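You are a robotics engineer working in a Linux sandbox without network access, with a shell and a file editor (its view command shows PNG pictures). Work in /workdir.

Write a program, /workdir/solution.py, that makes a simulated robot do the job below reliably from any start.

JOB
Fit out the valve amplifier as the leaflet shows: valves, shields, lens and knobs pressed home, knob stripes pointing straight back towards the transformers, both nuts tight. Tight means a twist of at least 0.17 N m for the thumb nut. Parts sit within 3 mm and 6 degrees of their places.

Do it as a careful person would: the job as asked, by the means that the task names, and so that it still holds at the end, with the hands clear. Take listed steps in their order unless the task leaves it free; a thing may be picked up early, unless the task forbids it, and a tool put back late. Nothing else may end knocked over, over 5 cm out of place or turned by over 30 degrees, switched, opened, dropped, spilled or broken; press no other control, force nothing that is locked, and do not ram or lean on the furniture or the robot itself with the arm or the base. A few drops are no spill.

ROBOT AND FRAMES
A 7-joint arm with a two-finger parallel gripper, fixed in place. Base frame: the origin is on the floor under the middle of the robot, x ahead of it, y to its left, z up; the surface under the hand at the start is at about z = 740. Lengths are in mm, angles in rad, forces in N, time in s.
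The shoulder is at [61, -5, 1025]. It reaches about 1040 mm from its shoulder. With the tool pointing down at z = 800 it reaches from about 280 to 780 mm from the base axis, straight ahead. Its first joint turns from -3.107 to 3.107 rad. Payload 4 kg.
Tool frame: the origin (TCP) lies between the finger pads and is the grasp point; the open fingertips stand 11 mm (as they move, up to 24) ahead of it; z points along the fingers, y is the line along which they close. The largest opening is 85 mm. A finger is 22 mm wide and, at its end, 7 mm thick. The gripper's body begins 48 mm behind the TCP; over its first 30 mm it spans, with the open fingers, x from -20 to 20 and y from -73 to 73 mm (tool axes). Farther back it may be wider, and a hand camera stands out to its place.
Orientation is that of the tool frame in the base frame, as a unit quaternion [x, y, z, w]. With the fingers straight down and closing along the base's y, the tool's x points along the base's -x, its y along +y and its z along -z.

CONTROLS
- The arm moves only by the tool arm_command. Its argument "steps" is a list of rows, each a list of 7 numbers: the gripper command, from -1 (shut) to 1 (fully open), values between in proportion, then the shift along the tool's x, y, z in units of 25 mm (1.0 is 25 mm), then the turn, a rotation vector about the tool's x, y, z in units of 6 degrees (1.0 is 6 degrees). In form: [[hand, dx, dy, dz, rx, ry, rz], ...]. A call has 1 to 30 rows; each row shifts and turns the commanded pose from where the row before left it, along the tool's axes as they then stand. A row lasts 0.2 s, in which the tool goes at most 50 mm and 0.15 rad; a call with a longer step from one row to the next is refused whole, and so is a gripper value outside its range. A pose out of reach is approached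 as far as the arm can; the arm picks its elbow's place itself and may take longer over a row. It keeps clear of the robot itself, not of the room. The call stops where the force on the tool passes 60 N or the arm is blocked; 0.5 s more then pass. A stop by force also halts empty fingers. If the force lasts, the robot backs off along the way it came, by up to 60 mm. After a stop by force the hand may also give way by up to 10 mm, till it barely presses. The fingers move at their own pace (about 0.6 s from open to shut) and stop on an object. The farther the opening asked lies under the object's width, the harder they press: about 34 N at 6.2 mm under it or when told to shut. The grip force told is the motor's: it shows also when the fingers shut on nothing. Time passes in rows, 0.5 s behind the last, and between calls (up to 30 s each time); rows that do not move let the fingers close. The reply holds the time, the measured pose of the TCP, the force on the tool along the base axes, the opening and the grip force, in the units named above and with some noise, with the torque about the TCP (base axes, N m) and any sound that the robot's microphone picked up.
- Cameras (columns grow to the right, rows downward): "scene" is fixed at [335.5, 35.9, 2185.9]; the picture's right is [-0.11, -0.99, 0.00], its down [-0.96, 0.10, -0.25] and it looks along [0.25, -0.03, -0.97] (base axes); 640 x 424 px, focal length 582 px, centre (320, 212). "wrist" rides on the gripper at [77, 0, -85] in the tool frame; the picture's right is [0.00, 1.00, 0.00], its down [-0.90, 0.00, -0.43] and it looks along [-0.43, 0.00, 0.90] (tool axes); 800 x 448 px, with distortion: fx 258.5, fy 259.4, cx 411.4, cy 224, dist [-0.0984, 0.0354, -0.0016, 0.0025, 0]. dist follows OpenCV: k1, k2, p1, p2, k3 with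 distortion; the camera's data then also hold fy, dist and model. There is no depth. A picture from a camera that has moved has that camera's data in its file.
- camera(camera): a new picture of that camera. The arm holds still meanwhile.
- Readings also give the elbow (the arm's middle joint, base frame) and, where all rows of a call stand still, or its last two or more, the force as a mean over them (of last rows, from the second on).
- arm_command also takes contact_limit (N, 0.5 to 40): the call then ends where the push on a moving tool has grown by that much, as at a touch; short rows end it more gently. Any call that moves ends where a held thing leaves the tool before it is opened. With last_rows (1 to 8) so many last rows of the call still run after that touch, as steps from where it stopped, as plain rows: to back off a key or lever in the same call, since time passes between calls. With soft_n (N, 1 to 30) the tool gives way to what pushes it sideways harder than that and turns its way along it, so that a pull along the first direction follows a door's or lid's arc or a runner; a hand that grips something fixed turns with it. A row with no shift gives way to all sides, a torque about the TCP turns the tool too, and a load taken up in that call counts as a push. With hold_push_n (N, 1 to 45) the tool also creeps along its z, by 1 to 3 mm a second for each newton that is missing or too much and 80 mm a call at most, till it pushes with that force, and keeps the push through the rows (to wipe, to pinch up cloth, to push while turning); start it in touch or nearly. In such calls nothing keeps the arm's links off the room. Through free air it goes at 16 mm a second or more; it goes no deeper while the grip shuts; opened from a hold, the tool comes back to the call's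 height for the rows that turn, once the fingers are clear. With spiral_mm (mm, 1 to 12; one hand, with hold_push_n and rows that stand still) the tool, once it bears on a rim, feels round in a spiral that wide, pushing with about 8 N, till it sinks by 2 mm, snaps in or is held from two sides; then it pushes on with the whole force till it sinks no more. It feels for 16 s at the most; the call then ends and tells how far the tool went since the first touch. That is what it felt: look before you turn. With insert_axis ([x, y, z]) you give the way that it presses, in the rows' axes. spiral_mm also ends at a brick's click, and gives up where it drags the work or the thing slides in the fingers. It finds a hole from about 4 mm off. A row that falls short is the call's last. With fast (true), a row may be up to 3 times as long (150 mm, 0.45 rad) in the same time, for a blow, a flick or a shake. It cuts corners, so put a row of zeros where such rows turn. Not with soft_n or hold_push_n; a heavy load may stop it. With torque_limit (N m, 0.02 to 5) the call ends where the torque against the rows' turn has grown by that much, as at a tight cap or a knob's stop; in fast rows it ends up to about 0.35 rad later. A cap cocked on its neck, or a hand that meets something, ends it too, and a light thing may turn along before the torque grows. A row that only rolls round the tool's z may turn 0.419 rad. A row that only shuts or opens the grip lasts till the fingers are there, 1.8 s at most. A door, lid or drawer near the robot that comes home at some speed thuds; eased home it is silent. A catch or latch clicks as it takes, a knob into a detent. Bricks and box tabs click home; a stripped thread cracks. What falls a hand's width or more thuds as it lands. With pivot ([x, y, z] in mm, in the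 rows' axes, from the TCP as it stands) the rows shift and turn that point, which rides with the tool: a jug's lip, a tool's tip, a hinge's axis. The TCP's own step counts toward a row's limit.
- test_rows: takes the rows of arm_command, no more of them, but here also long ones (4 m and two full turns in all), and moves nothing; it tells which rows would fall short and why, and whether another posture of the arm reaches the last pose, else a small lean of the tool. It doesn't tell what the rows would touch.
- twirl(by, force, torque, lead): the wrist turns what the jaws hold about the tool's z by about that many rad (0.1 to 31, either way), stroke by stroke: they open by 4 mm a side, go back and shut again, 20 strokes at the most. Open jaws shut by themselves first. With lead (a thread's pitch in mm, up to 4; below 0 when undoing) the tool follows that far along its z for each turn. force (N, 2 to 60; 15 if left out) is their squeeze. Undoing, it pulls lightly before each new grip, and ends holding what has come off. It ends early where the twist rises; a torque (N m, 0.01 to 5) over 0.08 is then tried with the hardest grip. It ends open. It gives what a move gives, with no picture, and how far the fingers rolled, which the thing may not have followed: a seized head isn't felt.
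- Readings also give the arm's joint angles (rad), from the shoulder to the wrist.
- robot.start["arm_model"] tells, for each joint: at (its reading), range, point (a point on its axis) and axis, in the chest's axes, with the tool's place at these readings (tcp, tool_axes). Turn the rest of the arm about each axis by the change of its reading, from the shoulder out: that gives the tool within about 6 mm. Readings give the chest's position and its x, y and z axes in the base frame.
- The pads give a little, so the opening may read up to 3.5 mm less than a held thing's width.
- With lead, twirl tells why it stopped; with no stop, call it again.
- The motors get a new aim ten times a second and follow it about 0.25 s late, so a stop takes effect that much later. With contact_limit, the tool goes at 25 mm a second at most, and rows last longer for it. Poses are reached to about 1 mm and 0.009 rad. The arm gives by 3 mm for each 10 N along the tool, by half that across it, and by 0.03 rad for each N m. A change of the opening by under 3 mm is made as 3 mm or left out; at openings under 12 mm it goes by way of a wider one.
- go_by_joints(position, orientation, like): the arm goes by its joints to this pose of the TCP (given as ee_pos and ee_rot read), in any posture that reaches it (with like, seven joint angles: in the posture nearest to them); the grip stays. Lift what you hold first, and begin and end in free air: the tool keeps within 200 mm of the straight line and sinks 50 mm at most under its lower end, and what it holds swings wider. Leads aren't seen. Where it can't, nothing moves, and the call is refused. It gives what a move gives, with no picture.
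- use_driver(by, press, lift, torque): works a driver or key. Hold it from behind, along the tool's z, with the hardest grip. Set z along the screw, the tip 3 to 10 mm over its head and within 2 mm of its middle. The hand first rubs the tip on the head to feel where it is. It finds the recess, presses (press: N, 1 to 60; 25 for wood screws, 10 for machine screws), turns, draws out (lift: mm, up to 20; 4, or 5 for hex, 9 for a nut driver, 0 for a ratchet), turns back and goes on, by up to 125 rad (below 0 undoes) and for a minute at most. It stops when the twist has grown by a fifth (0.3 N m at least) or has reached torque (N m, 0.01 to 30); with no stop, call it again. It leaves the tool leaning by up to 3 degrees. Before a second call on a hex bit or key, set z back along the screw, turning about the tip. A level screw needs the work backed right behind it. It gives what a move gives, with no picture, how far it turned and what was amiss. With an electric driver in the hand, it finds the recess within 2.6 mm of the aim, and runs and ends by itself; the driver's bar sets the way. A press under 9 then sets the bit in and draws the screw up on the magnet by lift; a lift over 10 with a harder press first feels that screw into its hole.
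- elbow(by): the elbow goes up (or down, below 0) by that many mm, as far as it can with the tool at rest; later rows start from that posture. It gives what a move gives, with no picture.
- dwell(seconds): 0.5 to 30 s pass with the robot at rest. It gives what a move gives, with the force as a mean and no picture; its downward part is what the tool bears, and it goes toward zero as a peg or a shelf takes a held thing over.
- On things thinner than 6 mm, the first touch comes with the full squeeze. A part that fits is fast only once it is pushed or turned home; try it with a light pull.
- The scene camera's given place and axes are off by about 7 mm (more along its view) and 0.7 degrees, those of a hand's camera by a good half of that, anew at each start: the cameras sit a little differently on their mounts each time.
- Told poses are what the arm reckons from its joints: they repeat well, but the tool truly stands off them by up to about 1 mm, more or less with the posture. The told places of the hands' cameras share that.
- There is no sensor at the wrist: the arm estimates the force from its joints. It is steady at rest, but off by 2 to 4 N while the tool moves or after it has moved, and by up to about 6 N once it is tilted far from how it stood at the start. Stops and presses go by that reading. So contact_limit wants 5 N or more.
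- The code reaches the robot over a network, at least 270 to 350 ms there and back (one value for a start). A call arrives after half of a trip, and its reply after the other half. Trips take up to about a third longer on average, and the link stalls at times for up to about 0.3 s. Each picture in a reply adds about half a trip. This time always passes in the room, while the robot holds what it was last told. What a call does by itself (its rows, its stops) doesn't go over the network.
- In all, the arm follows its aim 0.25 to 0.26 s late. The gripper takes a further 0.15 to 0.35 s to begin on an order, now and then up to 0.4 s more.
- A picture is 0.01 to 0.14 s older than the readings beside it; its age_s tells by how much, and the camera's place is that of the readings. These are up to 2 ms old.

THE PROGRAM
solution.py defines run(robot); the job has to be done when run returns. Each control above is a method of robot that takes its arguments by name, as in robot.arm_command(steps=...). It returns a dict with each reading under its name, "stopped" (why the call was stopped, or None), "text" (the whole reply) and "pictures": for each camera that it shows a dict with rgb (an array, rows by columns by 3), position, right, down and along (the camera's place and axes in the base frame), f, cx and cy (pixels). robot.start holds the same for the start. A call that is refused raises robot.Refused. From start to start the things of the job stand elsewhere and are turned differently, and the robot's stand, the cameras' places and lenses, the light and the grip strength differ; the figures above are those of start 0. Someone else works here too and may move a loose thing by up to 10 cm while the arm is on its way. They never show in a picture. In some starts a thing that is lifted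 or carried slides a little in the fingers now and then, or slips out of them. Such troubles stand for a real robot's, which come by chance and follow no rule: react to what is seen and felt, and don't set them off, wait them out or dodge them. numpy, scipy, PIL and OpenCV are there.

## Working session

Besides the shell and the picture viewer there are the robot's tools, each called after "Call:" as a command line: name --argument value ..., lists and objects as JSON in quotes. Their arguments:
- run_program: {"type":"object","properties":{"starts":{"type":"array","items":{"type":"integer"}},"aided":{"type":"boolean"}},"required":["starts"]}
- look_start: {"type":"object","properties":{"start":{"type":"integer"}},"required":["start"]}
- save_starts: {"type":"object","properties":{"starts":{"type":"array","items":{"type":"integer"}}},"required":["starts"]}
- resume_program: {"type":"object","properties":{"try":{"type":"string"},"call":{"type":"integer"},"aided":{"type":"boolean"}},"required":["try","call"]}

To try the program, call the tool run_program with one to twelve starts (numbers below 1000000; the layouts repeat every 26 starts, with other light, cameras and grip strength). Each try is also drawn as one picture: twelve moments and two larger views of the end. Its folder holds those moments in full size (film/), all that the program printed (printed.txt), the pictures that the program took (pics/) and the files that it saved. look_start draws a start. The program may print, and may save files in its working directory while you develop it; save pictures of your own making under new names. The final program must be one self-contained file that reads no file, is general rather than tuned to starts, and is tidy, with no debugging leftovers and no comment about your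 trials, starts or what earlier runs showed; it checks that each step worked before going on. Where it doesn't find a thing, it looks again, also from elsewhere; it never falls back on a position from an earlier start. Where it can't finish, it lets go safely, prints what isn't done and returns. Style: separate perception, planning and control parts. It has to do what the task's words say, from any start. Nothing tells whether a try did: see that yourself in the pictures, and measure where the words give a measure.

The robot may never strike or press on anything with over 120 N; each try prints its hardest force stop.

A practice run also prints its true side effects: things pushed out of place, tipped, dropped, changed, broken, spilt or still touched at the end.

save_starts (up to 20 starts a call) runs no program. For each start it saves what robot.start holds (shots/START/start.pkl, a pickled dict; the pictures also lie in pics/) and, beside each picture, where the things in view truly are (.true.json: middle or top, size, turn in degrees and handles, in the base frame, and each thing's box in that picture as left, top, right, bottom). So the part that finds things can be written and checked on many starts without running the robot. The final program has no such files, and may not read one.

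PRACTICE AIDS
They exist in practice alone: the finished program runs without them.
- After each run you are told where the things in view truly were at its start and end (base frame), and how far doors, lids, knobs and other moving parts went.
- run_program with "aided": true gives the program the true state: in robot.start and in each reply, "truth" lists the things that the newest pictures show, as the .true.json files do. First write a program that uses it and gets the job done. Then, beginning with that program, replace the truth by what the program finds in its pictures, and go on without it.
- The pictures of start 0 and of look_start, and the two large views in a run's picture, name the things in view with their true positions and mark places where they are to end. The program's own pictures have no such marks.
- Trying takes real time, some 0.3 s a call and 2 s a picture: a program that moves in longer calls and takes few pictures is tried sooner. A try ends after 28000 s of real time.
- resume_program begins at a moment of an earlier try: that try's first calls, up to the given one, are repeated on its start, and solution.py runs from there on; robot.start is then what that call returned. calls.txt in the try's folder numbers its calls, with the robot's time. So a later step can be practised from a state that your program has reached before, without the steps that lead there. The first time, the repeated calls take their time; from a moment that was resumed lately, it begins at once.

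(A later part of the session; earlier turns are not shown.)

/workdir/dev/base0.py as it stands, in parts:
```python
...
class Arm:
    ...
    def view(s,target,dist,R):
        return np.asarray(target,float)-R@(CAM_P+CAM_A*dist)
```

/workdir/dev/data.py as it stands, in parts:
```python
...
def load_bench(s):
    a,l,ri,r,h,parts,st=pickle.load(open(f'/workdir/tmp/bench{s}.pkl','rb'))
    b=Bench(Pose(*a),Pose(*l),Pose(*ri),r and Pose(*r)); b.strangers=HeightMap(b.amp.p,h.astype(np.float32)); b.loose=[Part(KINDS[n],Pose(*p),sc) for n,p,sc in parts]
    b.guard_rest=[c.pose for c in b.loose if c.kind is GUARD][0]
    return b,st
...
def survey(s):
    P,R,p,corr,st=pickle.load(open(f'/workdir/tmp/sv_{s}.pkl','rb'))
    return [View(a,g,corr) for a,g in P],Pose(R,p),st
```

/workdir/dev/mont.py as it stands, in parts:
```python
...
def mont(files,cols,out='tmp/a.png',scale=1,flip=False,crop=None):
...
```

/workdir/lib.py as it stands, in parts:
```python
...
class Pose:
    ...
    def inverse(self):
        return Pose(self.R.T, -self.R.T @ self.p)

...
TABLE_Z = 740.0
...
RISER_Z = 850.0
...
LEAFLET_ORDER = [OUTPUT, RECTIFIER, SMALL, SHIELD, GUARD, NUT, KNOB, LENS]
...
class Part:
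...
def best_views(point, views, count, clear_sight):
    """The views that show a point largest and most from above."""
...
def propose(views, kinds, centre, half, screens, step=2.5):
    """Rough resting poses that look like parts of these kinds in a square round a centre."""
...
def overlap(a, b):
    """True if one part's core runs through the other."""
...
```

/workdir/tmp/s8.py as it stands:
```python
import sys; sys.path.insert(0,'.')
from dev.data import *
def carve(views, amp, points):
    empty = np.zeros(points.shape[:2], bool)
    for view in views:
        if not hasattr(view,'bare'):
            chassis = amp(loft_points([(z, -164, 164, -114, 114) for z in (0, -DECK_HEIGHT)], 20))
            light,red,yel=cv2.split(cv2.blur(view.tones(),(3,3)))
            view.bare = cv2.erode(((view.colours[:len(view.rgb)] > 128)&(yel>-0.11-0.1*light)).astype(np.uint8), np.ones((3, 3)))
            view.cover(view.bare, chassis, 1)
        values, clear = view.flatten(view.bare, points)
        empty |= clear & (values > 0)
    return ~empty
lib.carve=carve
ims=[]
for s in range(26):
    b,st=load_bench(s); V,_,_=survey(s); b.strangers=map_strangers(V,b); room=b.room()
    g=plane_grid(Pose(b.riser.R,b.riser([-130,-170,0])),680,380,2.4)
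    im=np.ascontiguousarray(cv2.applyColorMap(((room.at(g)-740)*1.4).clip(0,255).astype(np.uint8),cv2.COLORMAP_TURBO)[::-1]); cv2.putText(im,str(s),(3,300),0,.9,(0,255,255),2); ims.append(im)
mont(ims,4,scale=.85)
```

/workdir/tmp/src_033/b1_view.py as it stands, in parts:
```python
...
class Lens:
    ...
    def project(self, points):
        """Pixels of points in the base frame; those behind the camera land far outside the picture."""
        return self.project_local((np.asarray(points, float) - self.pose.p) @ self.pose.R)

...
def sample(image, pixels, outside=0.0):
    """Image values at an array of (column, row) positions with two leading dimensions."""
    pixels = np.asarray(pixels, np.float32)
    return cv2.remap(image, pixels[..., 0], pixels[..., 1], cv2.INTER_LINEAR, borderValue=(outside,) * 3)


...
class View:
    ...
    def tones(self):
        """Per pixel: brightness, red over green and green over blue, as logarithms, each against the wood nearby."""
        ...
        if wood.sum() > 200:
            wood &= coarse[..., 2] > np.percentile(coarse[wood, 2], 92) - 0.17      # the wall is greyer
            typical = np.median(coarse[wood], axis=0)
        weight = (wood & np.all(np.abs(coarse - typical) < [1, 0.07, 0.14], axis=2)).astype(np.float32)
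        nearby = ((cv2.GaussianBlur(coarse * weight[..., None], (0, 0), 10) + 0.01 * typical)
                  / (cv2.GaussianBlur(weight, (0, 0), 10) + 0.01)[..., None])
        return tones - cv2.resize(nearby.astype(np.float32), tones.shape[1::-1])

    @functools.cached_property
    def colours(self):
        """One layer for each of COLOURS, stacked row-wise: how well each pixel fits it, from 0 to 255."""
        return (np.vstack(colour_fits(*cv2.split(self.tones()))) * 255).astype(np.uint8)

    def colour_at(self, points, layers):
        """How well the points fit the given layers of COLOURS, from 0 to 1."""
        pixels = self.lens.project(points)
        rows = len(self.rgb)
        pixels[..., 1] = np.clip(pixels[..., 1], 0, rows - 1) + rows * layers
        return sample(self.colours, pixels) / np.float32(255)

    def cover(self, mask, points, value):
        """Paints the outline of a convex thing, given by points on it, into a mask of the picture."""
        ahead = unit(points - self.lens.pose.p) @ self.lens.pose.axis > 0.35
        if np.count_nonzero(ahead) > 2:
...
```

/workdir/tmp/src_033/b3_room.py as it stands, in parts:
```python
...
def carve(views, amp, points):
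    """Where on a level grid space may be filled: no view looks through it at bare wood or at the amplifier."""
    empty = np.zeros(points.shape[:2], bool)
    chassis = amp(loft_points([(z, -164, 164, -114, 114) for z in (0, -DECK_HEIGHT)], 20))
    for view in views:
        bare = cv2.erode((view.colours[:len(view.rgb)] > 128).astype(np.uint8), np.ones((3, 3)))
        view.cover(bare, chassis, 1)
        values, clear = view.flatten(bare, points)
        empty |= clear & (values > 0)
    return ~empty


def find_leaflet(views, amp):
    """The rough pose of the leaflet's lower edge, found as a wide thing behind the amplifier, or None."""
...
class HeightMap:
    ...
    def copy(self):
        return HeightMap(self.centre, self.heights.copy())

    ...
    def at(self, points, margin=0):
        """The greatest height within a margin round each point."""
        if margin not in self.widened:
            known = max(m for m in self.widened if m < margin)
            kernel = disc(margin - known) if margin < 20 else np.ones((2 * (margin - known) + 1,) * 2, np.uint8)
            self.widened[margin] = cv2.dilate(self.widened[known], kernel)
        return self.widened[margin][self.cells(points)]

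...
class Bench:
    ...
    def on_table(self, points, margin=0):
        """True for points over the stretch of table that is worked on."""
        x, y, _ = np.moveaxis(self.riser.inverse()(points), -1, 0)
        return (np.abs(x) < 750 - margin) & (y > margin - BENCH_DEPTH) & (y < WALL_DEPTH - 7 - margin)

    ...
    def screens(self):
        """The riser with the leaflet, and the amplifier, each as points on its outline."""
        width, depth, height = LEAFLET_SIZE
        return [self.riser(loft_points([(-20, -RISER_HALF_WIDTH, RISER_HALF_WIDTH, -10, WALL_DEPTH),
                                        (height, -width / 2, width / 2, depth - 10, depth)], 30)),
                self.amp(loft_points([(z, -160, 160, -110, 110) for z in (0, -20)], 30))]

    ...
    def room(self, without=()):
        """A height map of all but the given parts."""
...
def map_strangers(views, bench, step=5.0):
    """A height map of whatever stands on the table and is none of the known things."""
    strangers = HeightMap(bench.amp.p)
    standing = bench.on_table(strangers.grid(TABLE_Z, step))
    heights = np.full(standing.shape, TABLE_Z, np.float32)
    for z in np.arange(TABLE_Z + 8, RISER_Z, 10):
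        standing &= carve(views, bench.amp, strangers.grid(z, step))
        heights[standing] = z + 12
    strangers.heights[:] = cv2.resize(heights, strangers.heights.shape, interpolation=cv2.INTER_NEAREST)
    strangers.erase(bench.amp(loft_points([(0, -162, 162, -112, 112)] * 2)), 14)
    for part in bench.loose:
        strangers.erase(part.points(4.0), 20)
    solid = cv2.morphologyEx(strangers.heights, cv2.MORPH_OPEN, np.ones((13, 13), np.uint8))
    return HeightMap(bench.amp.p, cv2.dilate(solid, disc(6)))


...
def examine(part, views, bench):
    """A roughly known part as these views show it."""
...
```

View /workdir/tmp/a.png

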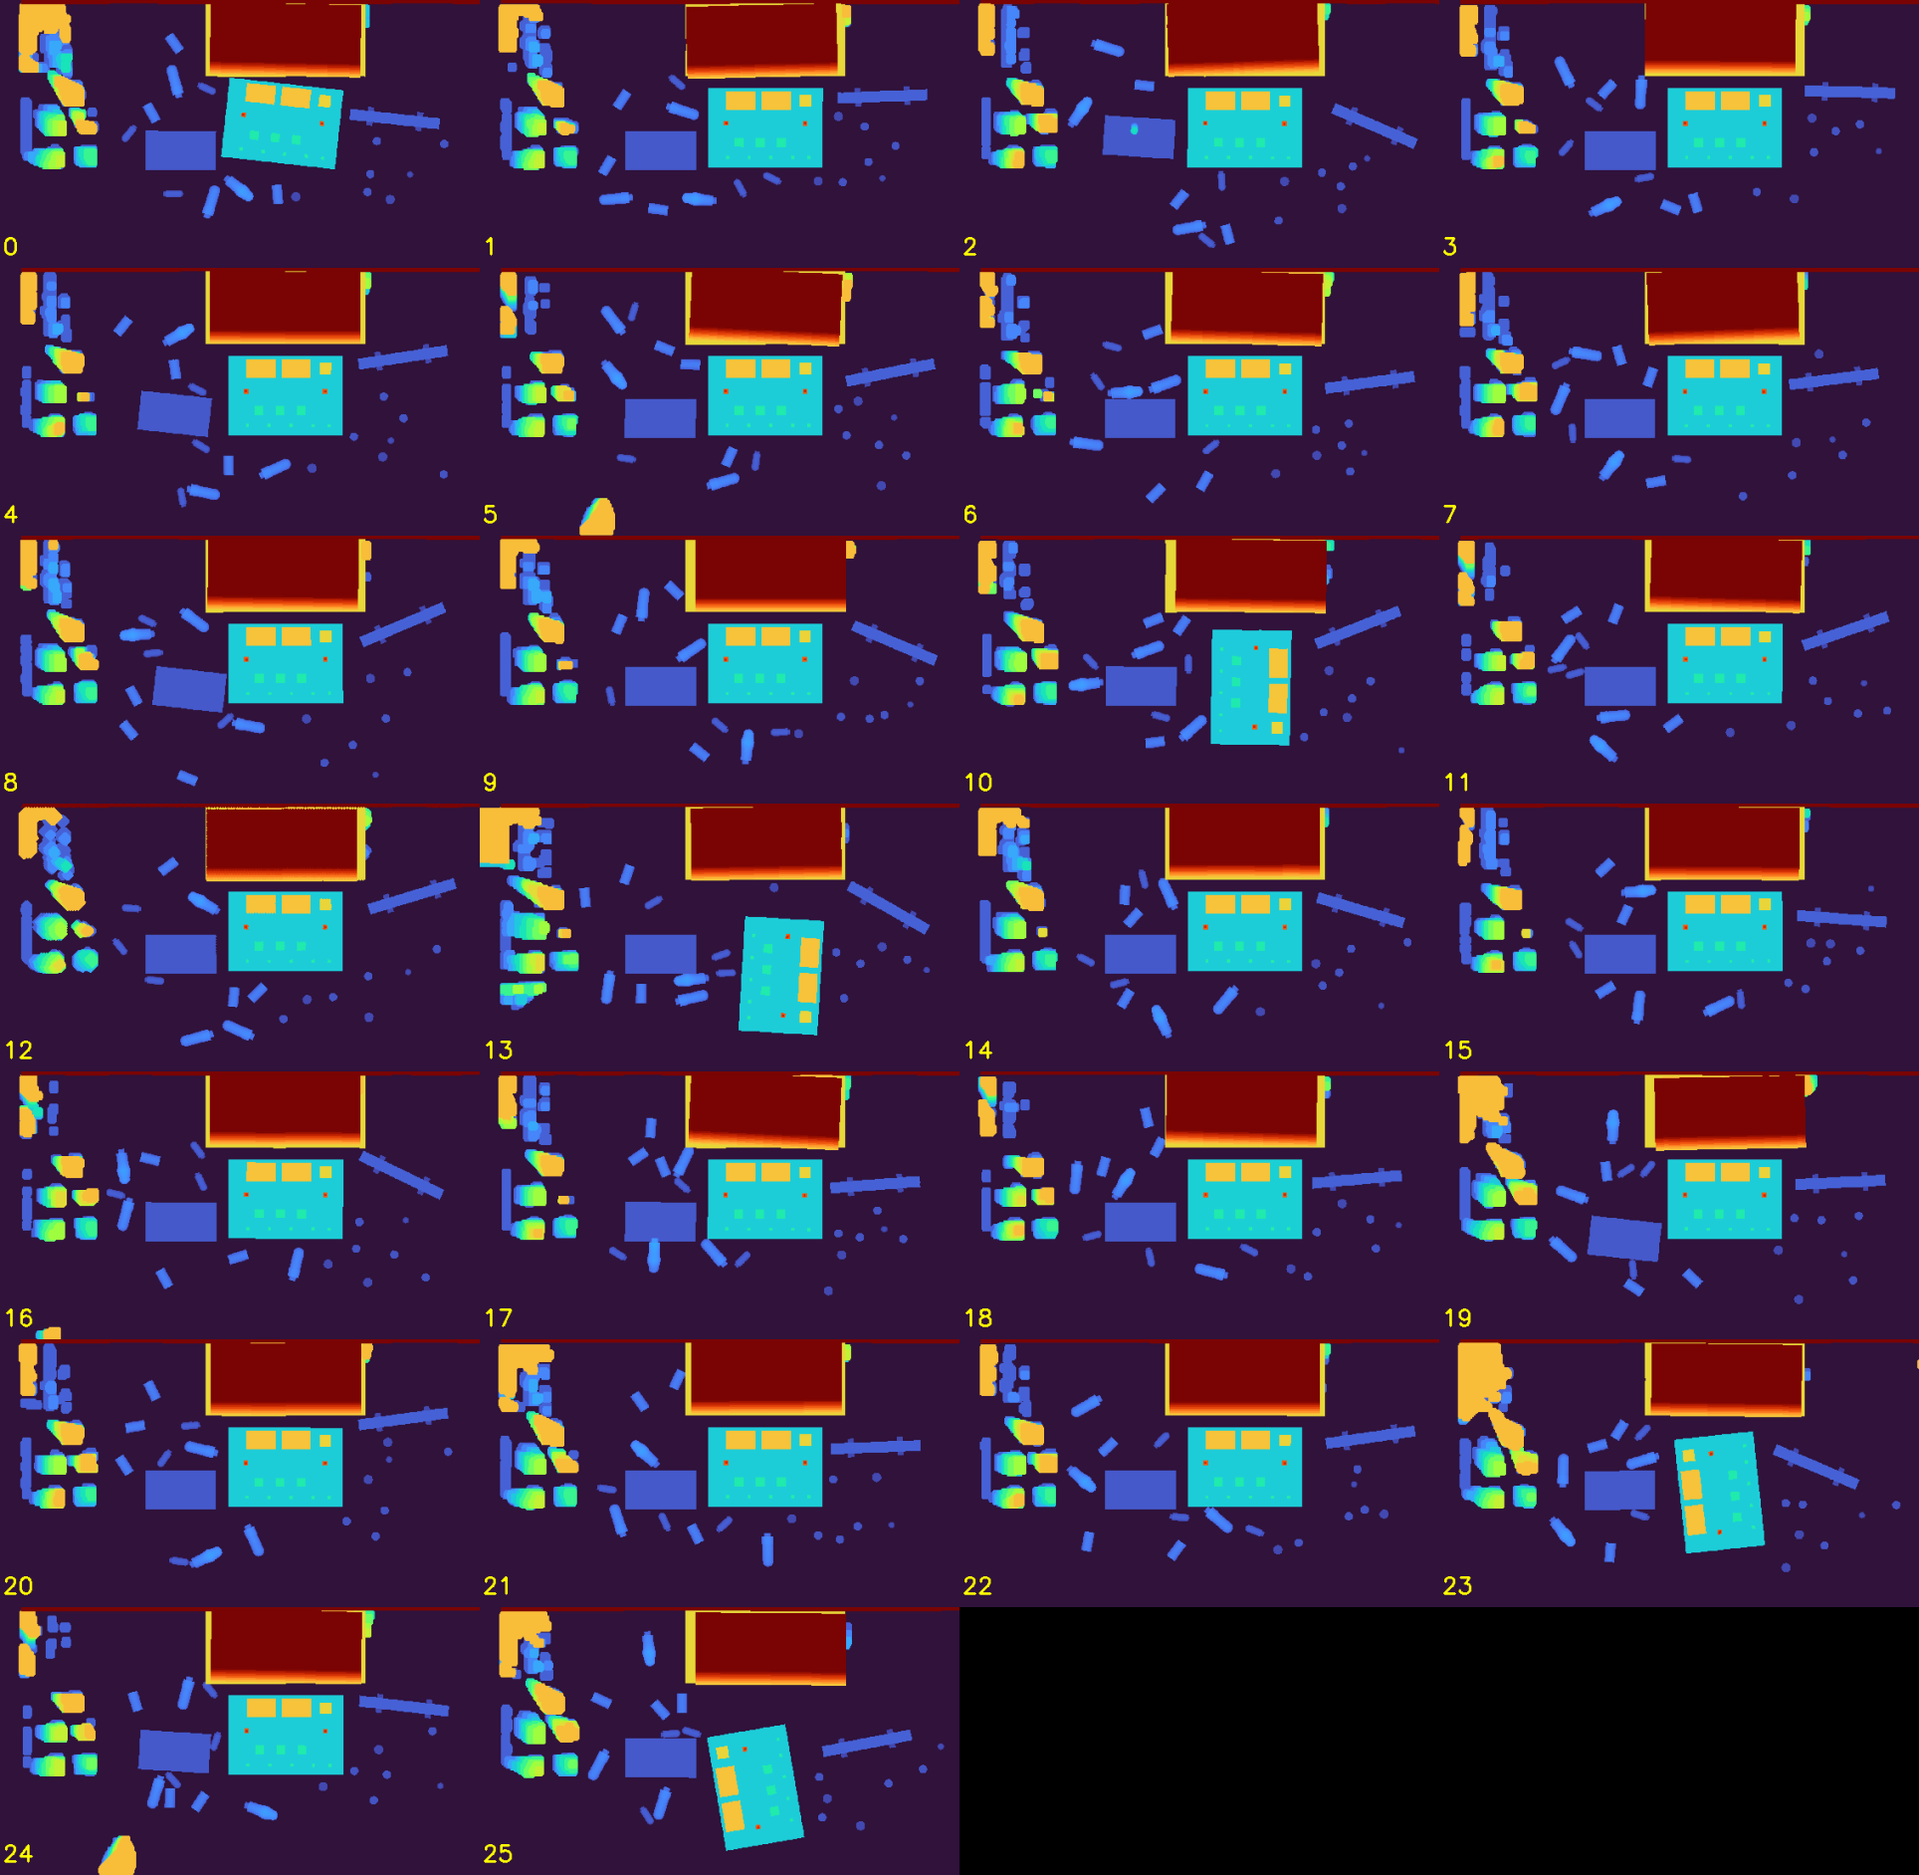

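```bash
cd /workdir && cat > tmp/s9.py <<'EOF'
import sys; sys.path.insert(0,'.')
from dev.data import *
ims=[]
for s in (14,17,6,13):
    b,st=load_bench(s); V,_,_=survey(s); c=b.riser([-565,-140,-70]); n=0
    for i,v in enumerate(V):
        px=v.lens.project(c[None])[0]
        if 0<px[0]<800 and 0<px[1]<448 and sample(v.clear,px[None,None])[0,0]>.9 and n<6:
            n+=1
            u,w=px.astype(int); u=np.clip(u,75,725); w=np.clip(w,40,448-40)
            t=cv2.blur(v.tones(),(3,3)); light,red,yel=cv2.split(t)
            bare=cv2.erode(((v.colours[:448] > 128)&(yel>-0.11-0.1*light)).astype(np.uint8), np.ones((3, 3)))
            W=np.s_[w-40:w+40,u-75:u+75]
            a=v.rgb[W][...,::-1]
            print(s,i,sample(t,px[None,None])[0,0])
            ims.append(cv2.resize(np.vstack([a,a*(1-bare[W])[...,None]]),None,fx=2,fy=2))
    ims+=[ims[0]*0]*(6-n)
mont(ims,6)
EOF
python tmp/s9.py
```

```text
14 11 [-0.18 -0.01 -0.08]
14 17 [-0.3  -0.02 -0.09]
14 18 [ 0.26 -0.16 -0.3 ]
17 0 [-0.19 -0.01 -0.1 ]
17 10 [-0.01 -0.11 -0.22]
17 11 [-0.17 -0.01 -0.09]
17 17 [-0.27 -0.01 -0.1 ]
17 18 [ 0.29 -0.17 -0.3 ]
6 0 [-0.22 -0.03 -0.1 ]
6 10 [ 0.07 -0.12 -0.24]
6 11 [-0.22 -0.03 -0.08]
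6 17 [-0.22 -0.03 -0.11]
6 18 [ 0.33 -0.18 -0.28]
13 1 [-0.09 -0.02 -0.08]
13 12 [-0.19 -0.02 -0.09]
13 18 [-0.19 -0.02 -0.1 ]
13 19 [ 0.38 -0.24 -0.33]
```

View /workdir/tmp/a.png

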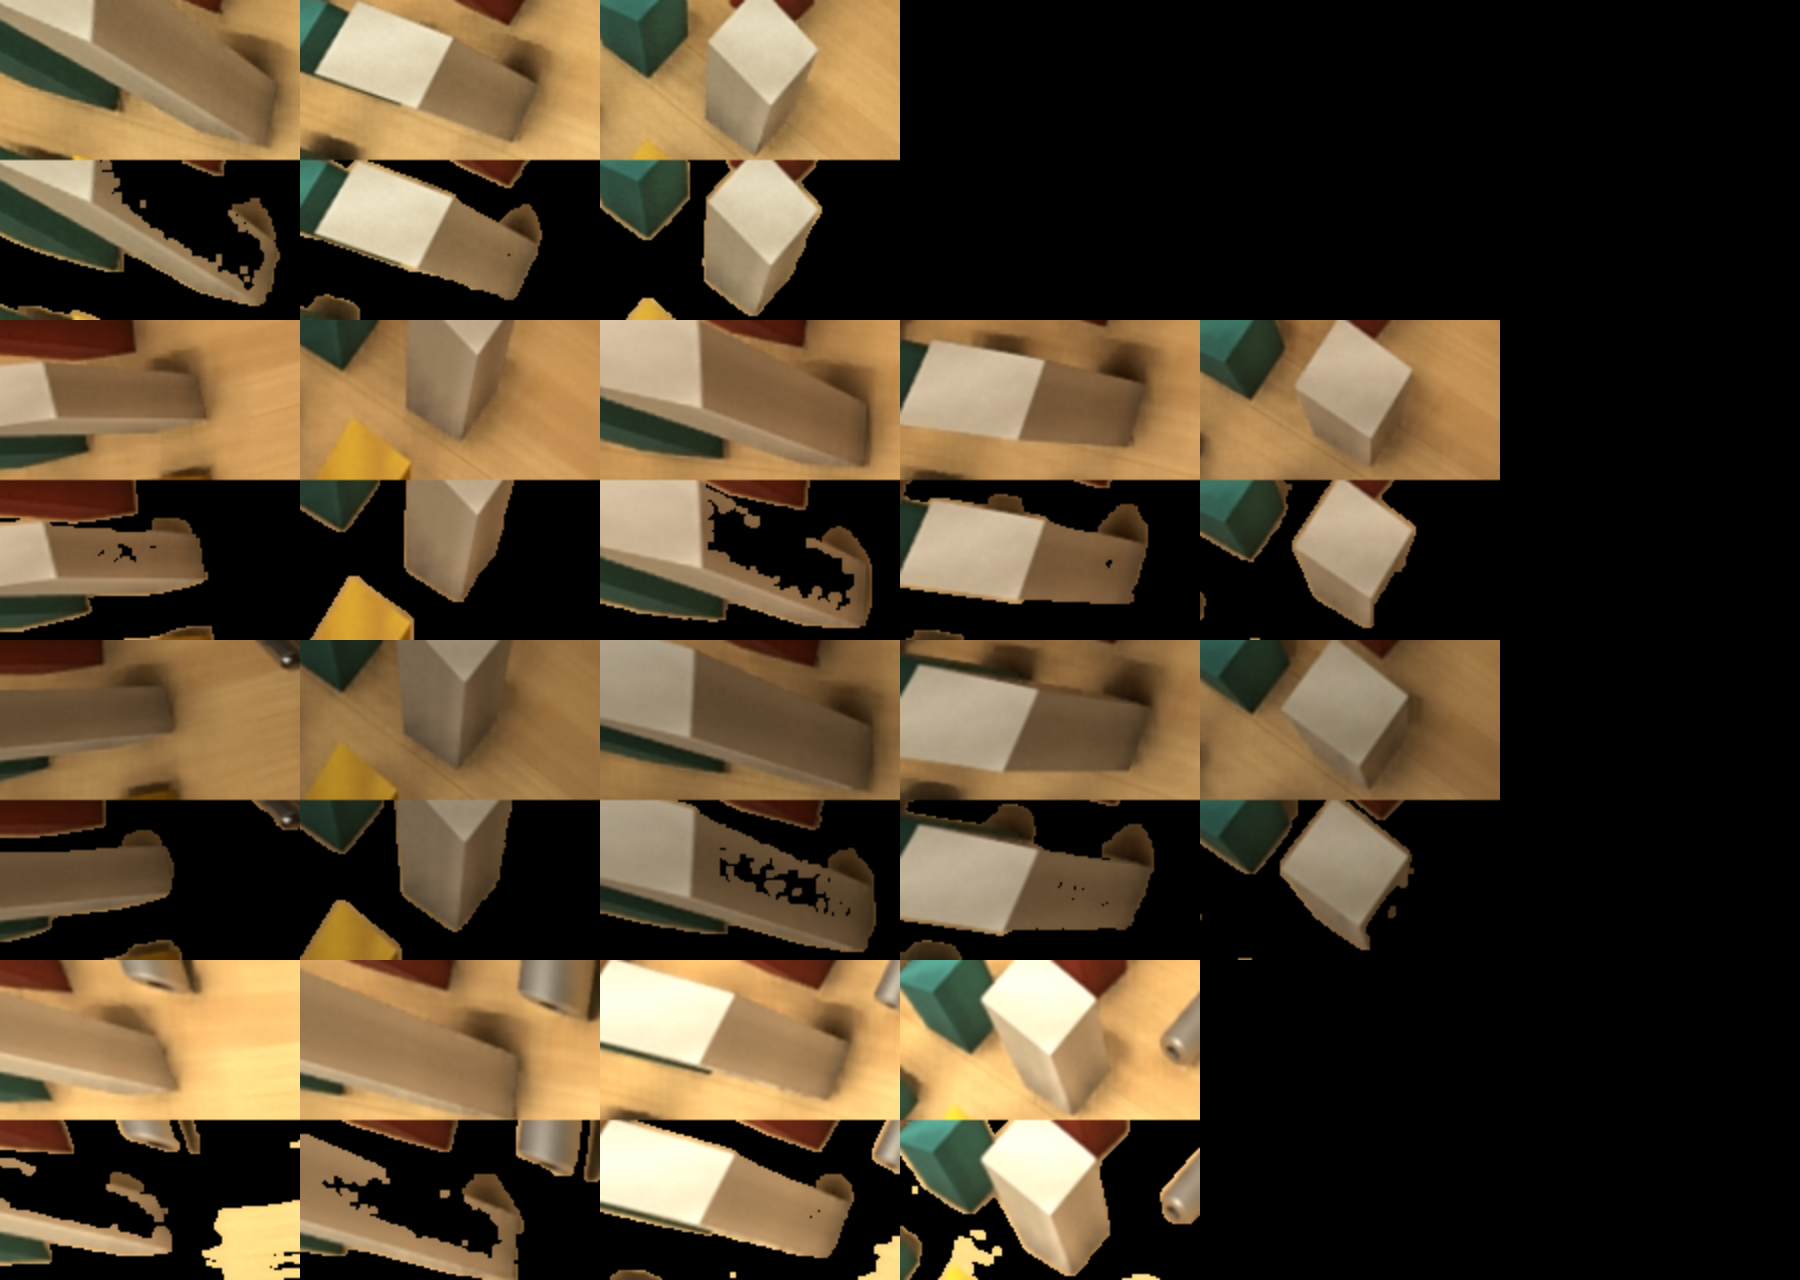

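```bash
cd /workdir && python - <<'EOF'
import re
s=open('tmp/s8.py').read()
s=s.replace("(yel>-0.11-0.1*light)","(np.maximum(yel,light)>-0.05)")
s=s.replace("lib.carve=carve","lib.carve=carve\nlib.RISER_Z=940")
s=s.replace("(room.at(g)-740)*1.4","(room.at(g)-740)*1.2")
open('tmp/s8.py','w').write(s)
EOF
python tmp/s8.py
```

```text
(no output)
```

View /workdir/tmp/a.png

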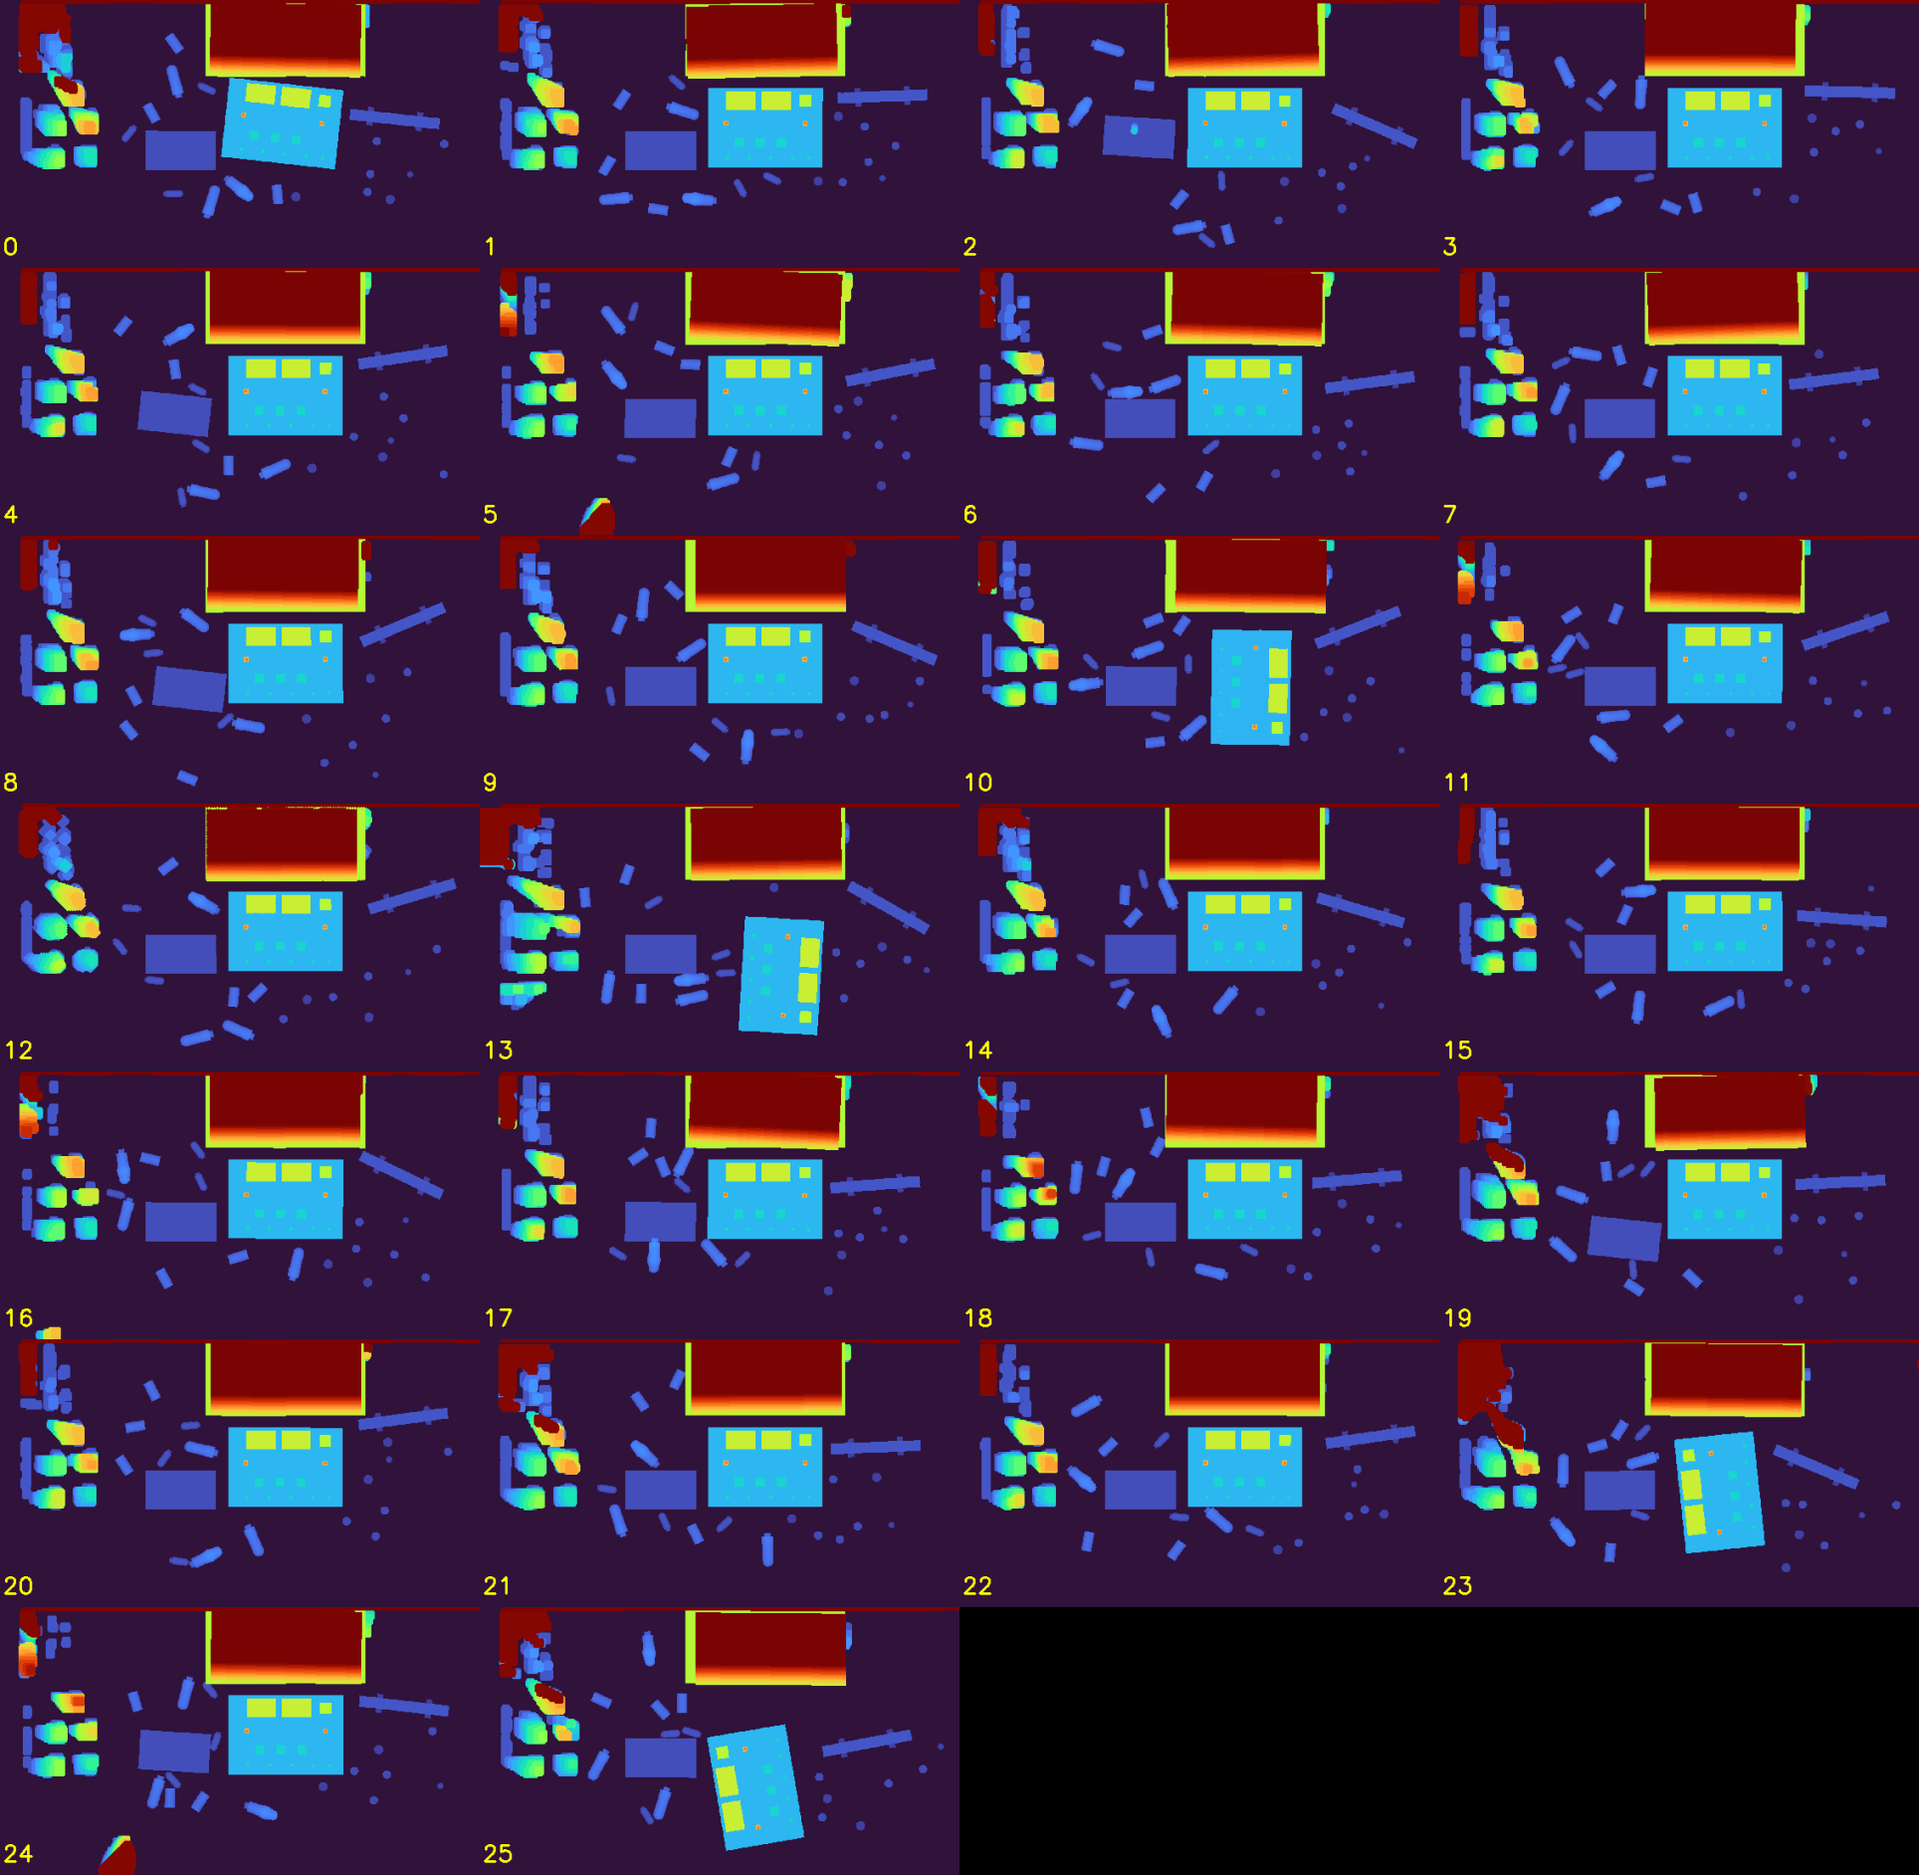

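```bash
cd /workdir && python - <<'EOF'
s=open('src/b1_view.py').read()
s=s.replace('''    def colour_at(self, points, layers):''','''    @functools.cached_property
    def bare(self):
        """Where the picture shows plain wood; a pale thing in the shade is a little darker and greyer."""
        light, _, yellowness = cv2.split(cv2.blur(self.tones(), (3, 3)))
        wood = (self.colours[:len(self.rgb)] > 128) & (np.maximum(light, yellowness) > -0.05)
        return cv2.erode(wood.astype(np.uint8), np.ones((3, 3)))

    def colour_at(self, points, layers):''')
open('src/b1_view.py','w').write(s)
s=open('src/b3_room.py').read()
s=s.replace('''        bare = cv2.erode((view.colours[:len(view.rgb)] > 128).astype(np.uint8), np.ones((3, 3)))
''','''        bare = view.bare.copy()
''')
s=s.replace("for z in np.arange(TABLE_Z + 8, RISER_Z, 10):","for z in TABLE_Z + np.arange(8, 140, 10):")
open('src/b3_room.py','w').write(s)
EOF
dev/build.sh lib.py; cat > tmp/s10.py <<'EOF'
import sys; sys.path.insert(0,'.')
from dev.data import *
for s in map(int,sys.argv[1:]):
    b,st=load_bench(s); V,amp,_=survey(s); lf=find_leaflet(V,amp); b.strangers=map_strangers(V,b); room=b.room(without=b.loose); out=[]
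    for kind,pose in propose(V,LEAFLET_ORDER,b.amp.p,760,b.screens()):
        if b.on_table(pose.p,-25) and room.at(pose.p)<TABLE_Z+47:
            p=examine(Part(kind,pose),best_views(pose.p,V,4,room.clear_sight),b)
            if p.score>.38 and not any(overlap(p,o) for o in b.loose): out.append(f"{kind.name[:6]} {p.score:.2f}@{b.riser.inverse()(p.pose.p)[:2].round().astype(int).tolist()}"+('S' if b.strangers.at(p.pose.p)>740 else ''))
    print(s,'leaflet',(lf.p-b.leaflet.p).round(),'min true',round(min(p.score for p in b.loose),2),out,flush=True)
EOF
(python tmp/s10.py $(seq 0 2 25) > tmp/o1.txt & python tmp/s10.py $(seq 1 2 25) > tmp/o2.txt; wait); cat tmp/o1.txt tmp/o2.txt; cat runs/03[023]*/say.txt | grep " seen " | awk '{print $3}' | sort -n | head -30 | tr '\n' ' '
```

```text
0 leaflet [ 0. -0.  0.] min true 0.7 ['valve  0.40@[-775, -195]', 'valve  0.46@[-769, -100]', 'knob 0.50@[-773, -84]', 'knob 0.43@[-770, -140]', 'knob 0.42@[-770, -102]']
2 leaflet [-0. -1.  0.] min true 0.64 ['valve  0.43@[-772, -186]', 'knob 0.49@[-773, -192]', 'knob 0.48@[-773, -141]', 'knob 0.55@[-774, -215]', 'knob 0.45@[-773, -110]']
4 leaflet [-0. -3.  0.] min true 0.67 ['knob 0.48@[-775, -163]', 'knob 0.39@[-775, -217]']
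6 leaflet [-1. -1.  0.] min true 0.72 ['knob 0.55@[-775, -91]', 'knob 0.44@[-773, -167]', 'knob 0.47@[-774, -145]']
8 leaflet [-0. -1.  0.] min true 0.65 ['valve  0.40@[-771, -195]', 'knob 0.43@[-770, -111]', 'knob 0.44@[-769, -143]', 'knob 0.39@[-774, -219]']
10 leaflet [-0. -0.  0.] min true 0.71 ['small  0.47@[-740, -591]']
12 leaflet [-1. -0.  0.] min true 0.68 []
14 leaflet [ 0. -1.  0.] min true 0.67 ['output 0.38@[-758, -588]', 'valve  0.39@[-772, -191]', 'knob 0.42@[-772, -161]']
16 leaflet [-0. -1.  0.] min true 0.69 []
18 leaflet [-0. -0.  0.] min true 0.62 ['valve  0.41@[-768, -184]', 'knob 0.54@[-772, -94]', 'knob 0.43@[-773, -194]', 'knob 0.44@[-772, -143]', 'knob 0.54@[-771, -222]', 'knob 0.46@[-770, -118]']
20 leaflet [-1. -2.  0.] min true 0.65 ['knob 0.39@[-774, -216]', 'knob 0.46@[-772, -142]', 'knob 0.47@[-773, -193]']
22 leaflet [-1. -1.  0.] min true 0.63 ['valve  0.43@[-770, -204]', 'valve  0.38@[-774, -102]', 'knob 0.39@[-775, -218]', 'knob 0.46@[-772, -111]', 'knob 0.48@[-773, -142]']
24 leaflet [-0.  0.  0.] min true 0.56 ['small  0.49@[-754, -595]', 'valve  0.47@[-767, -103]', 'knob 0.50@[-772, -93]', 'knob 0.40@[-774, -145]', 'knob 0.48@[-771, -221]', 'knob 0.42@[-772, -194]', 'knob 0.39@[-774, -165]']
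1 leaflet [0. 1. 0.] min true 0.7 ['knob 0.43@[-770, -106]', 'knob 0.52@[-771, -86]']
3 leaflet [-0. -0.  0.] min true 0.68 ['valve  0.45@[-771, -203]', 'valve  0.39@[-773, -103]', 'knob 0.39@[-772, -90]', 'knob 0.40@[-773, -218]', 'knob 0.46@[-770, -143]', 'knob 0.46@[-770, -193]']
5 leaflet [-1. -1.  0.] min true 0.74 ['knob 0.41@[-771, -143]', 'knob 0.48@[-772, -221]']
7 leaflet [-0. -1.  0.] min true 0.66 ['valve  0.49@[-562, -128]S', 'knob 0.39@[-774, -218]', 'knob 0.46@[-773, -193]']
9 leaflet [-1. -1.  0.] min true 0.7 ['knob 0.42@[-770, -108]', 'knob 0.43@[-771, -142]']
11 leaflet [-0.  1.  0.] min true 0.7 ['small  0.39@[-763, -588]', 'small  0.51@[-621, 22]', 'knob 0.43@[-773, -146]', 'knob 0.48@[-773, -221]']
13 leaflet [-0. -1.  0.] min true 0.67 ['valve  0.55@[-574, -152]S']
15 leaflet [-0. -1.  0.] min true 0.6 ['knob 0.39@[-775, -94]', 'knob 0.53@[-775, -146]']
17 leaflet [-0. -2.  0.] min true 0.68 ['knob 0.39@[-773, -88]', 'knob 0.54@[-773, -216]', 'knob 0.45@[-772, -141]', 'knob 0.44@[-771, -191]', 'knob 0.43@[-771, -163]', 'knob 0.43@[-771, -111]']
19 leaflet [ 0. -0.  0.] min true 0.66 ['valve  0.40@[-774, -209]', 'knob 0.48@[-776, -210]', 'knob 0.49@[-773, -87]', 'knob 0.43@[-772, -99]']
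21 leaflet [-0. -2.  0.] min true 0.69 ['valve  0.38@[-771, -200]', 'knob 0.51@[-773, -86]', 'knob 0.43@[-772, -105]']
23 leaflet [ 1. -6.  0.] min true 0.69 ['output 0.42@[-774, -180]', 'valve  0.57@[-774, -97]', 'thumb  0.46@[-554, -220]S', 'knob 0.41@[-264, -184]', 'knob 0.44@[-771, -97]', 'knob 0.48@[-775, -208]']
25 leaflet [-0. -0.  0.] min true 0.66 ['knob 0.46@[-775, -211]']
0.35 0.35 0.37 0.37 0.44 0.45 0.47 0.47 0.48 0.49 0.50 0.50 0.51 0.51 0.53 0.54 0.55 0.56 0.56 0.56 0.56 0.56 0.56 0.57 0.57 0.57 0.57 0.57 0.58 0.58 
```

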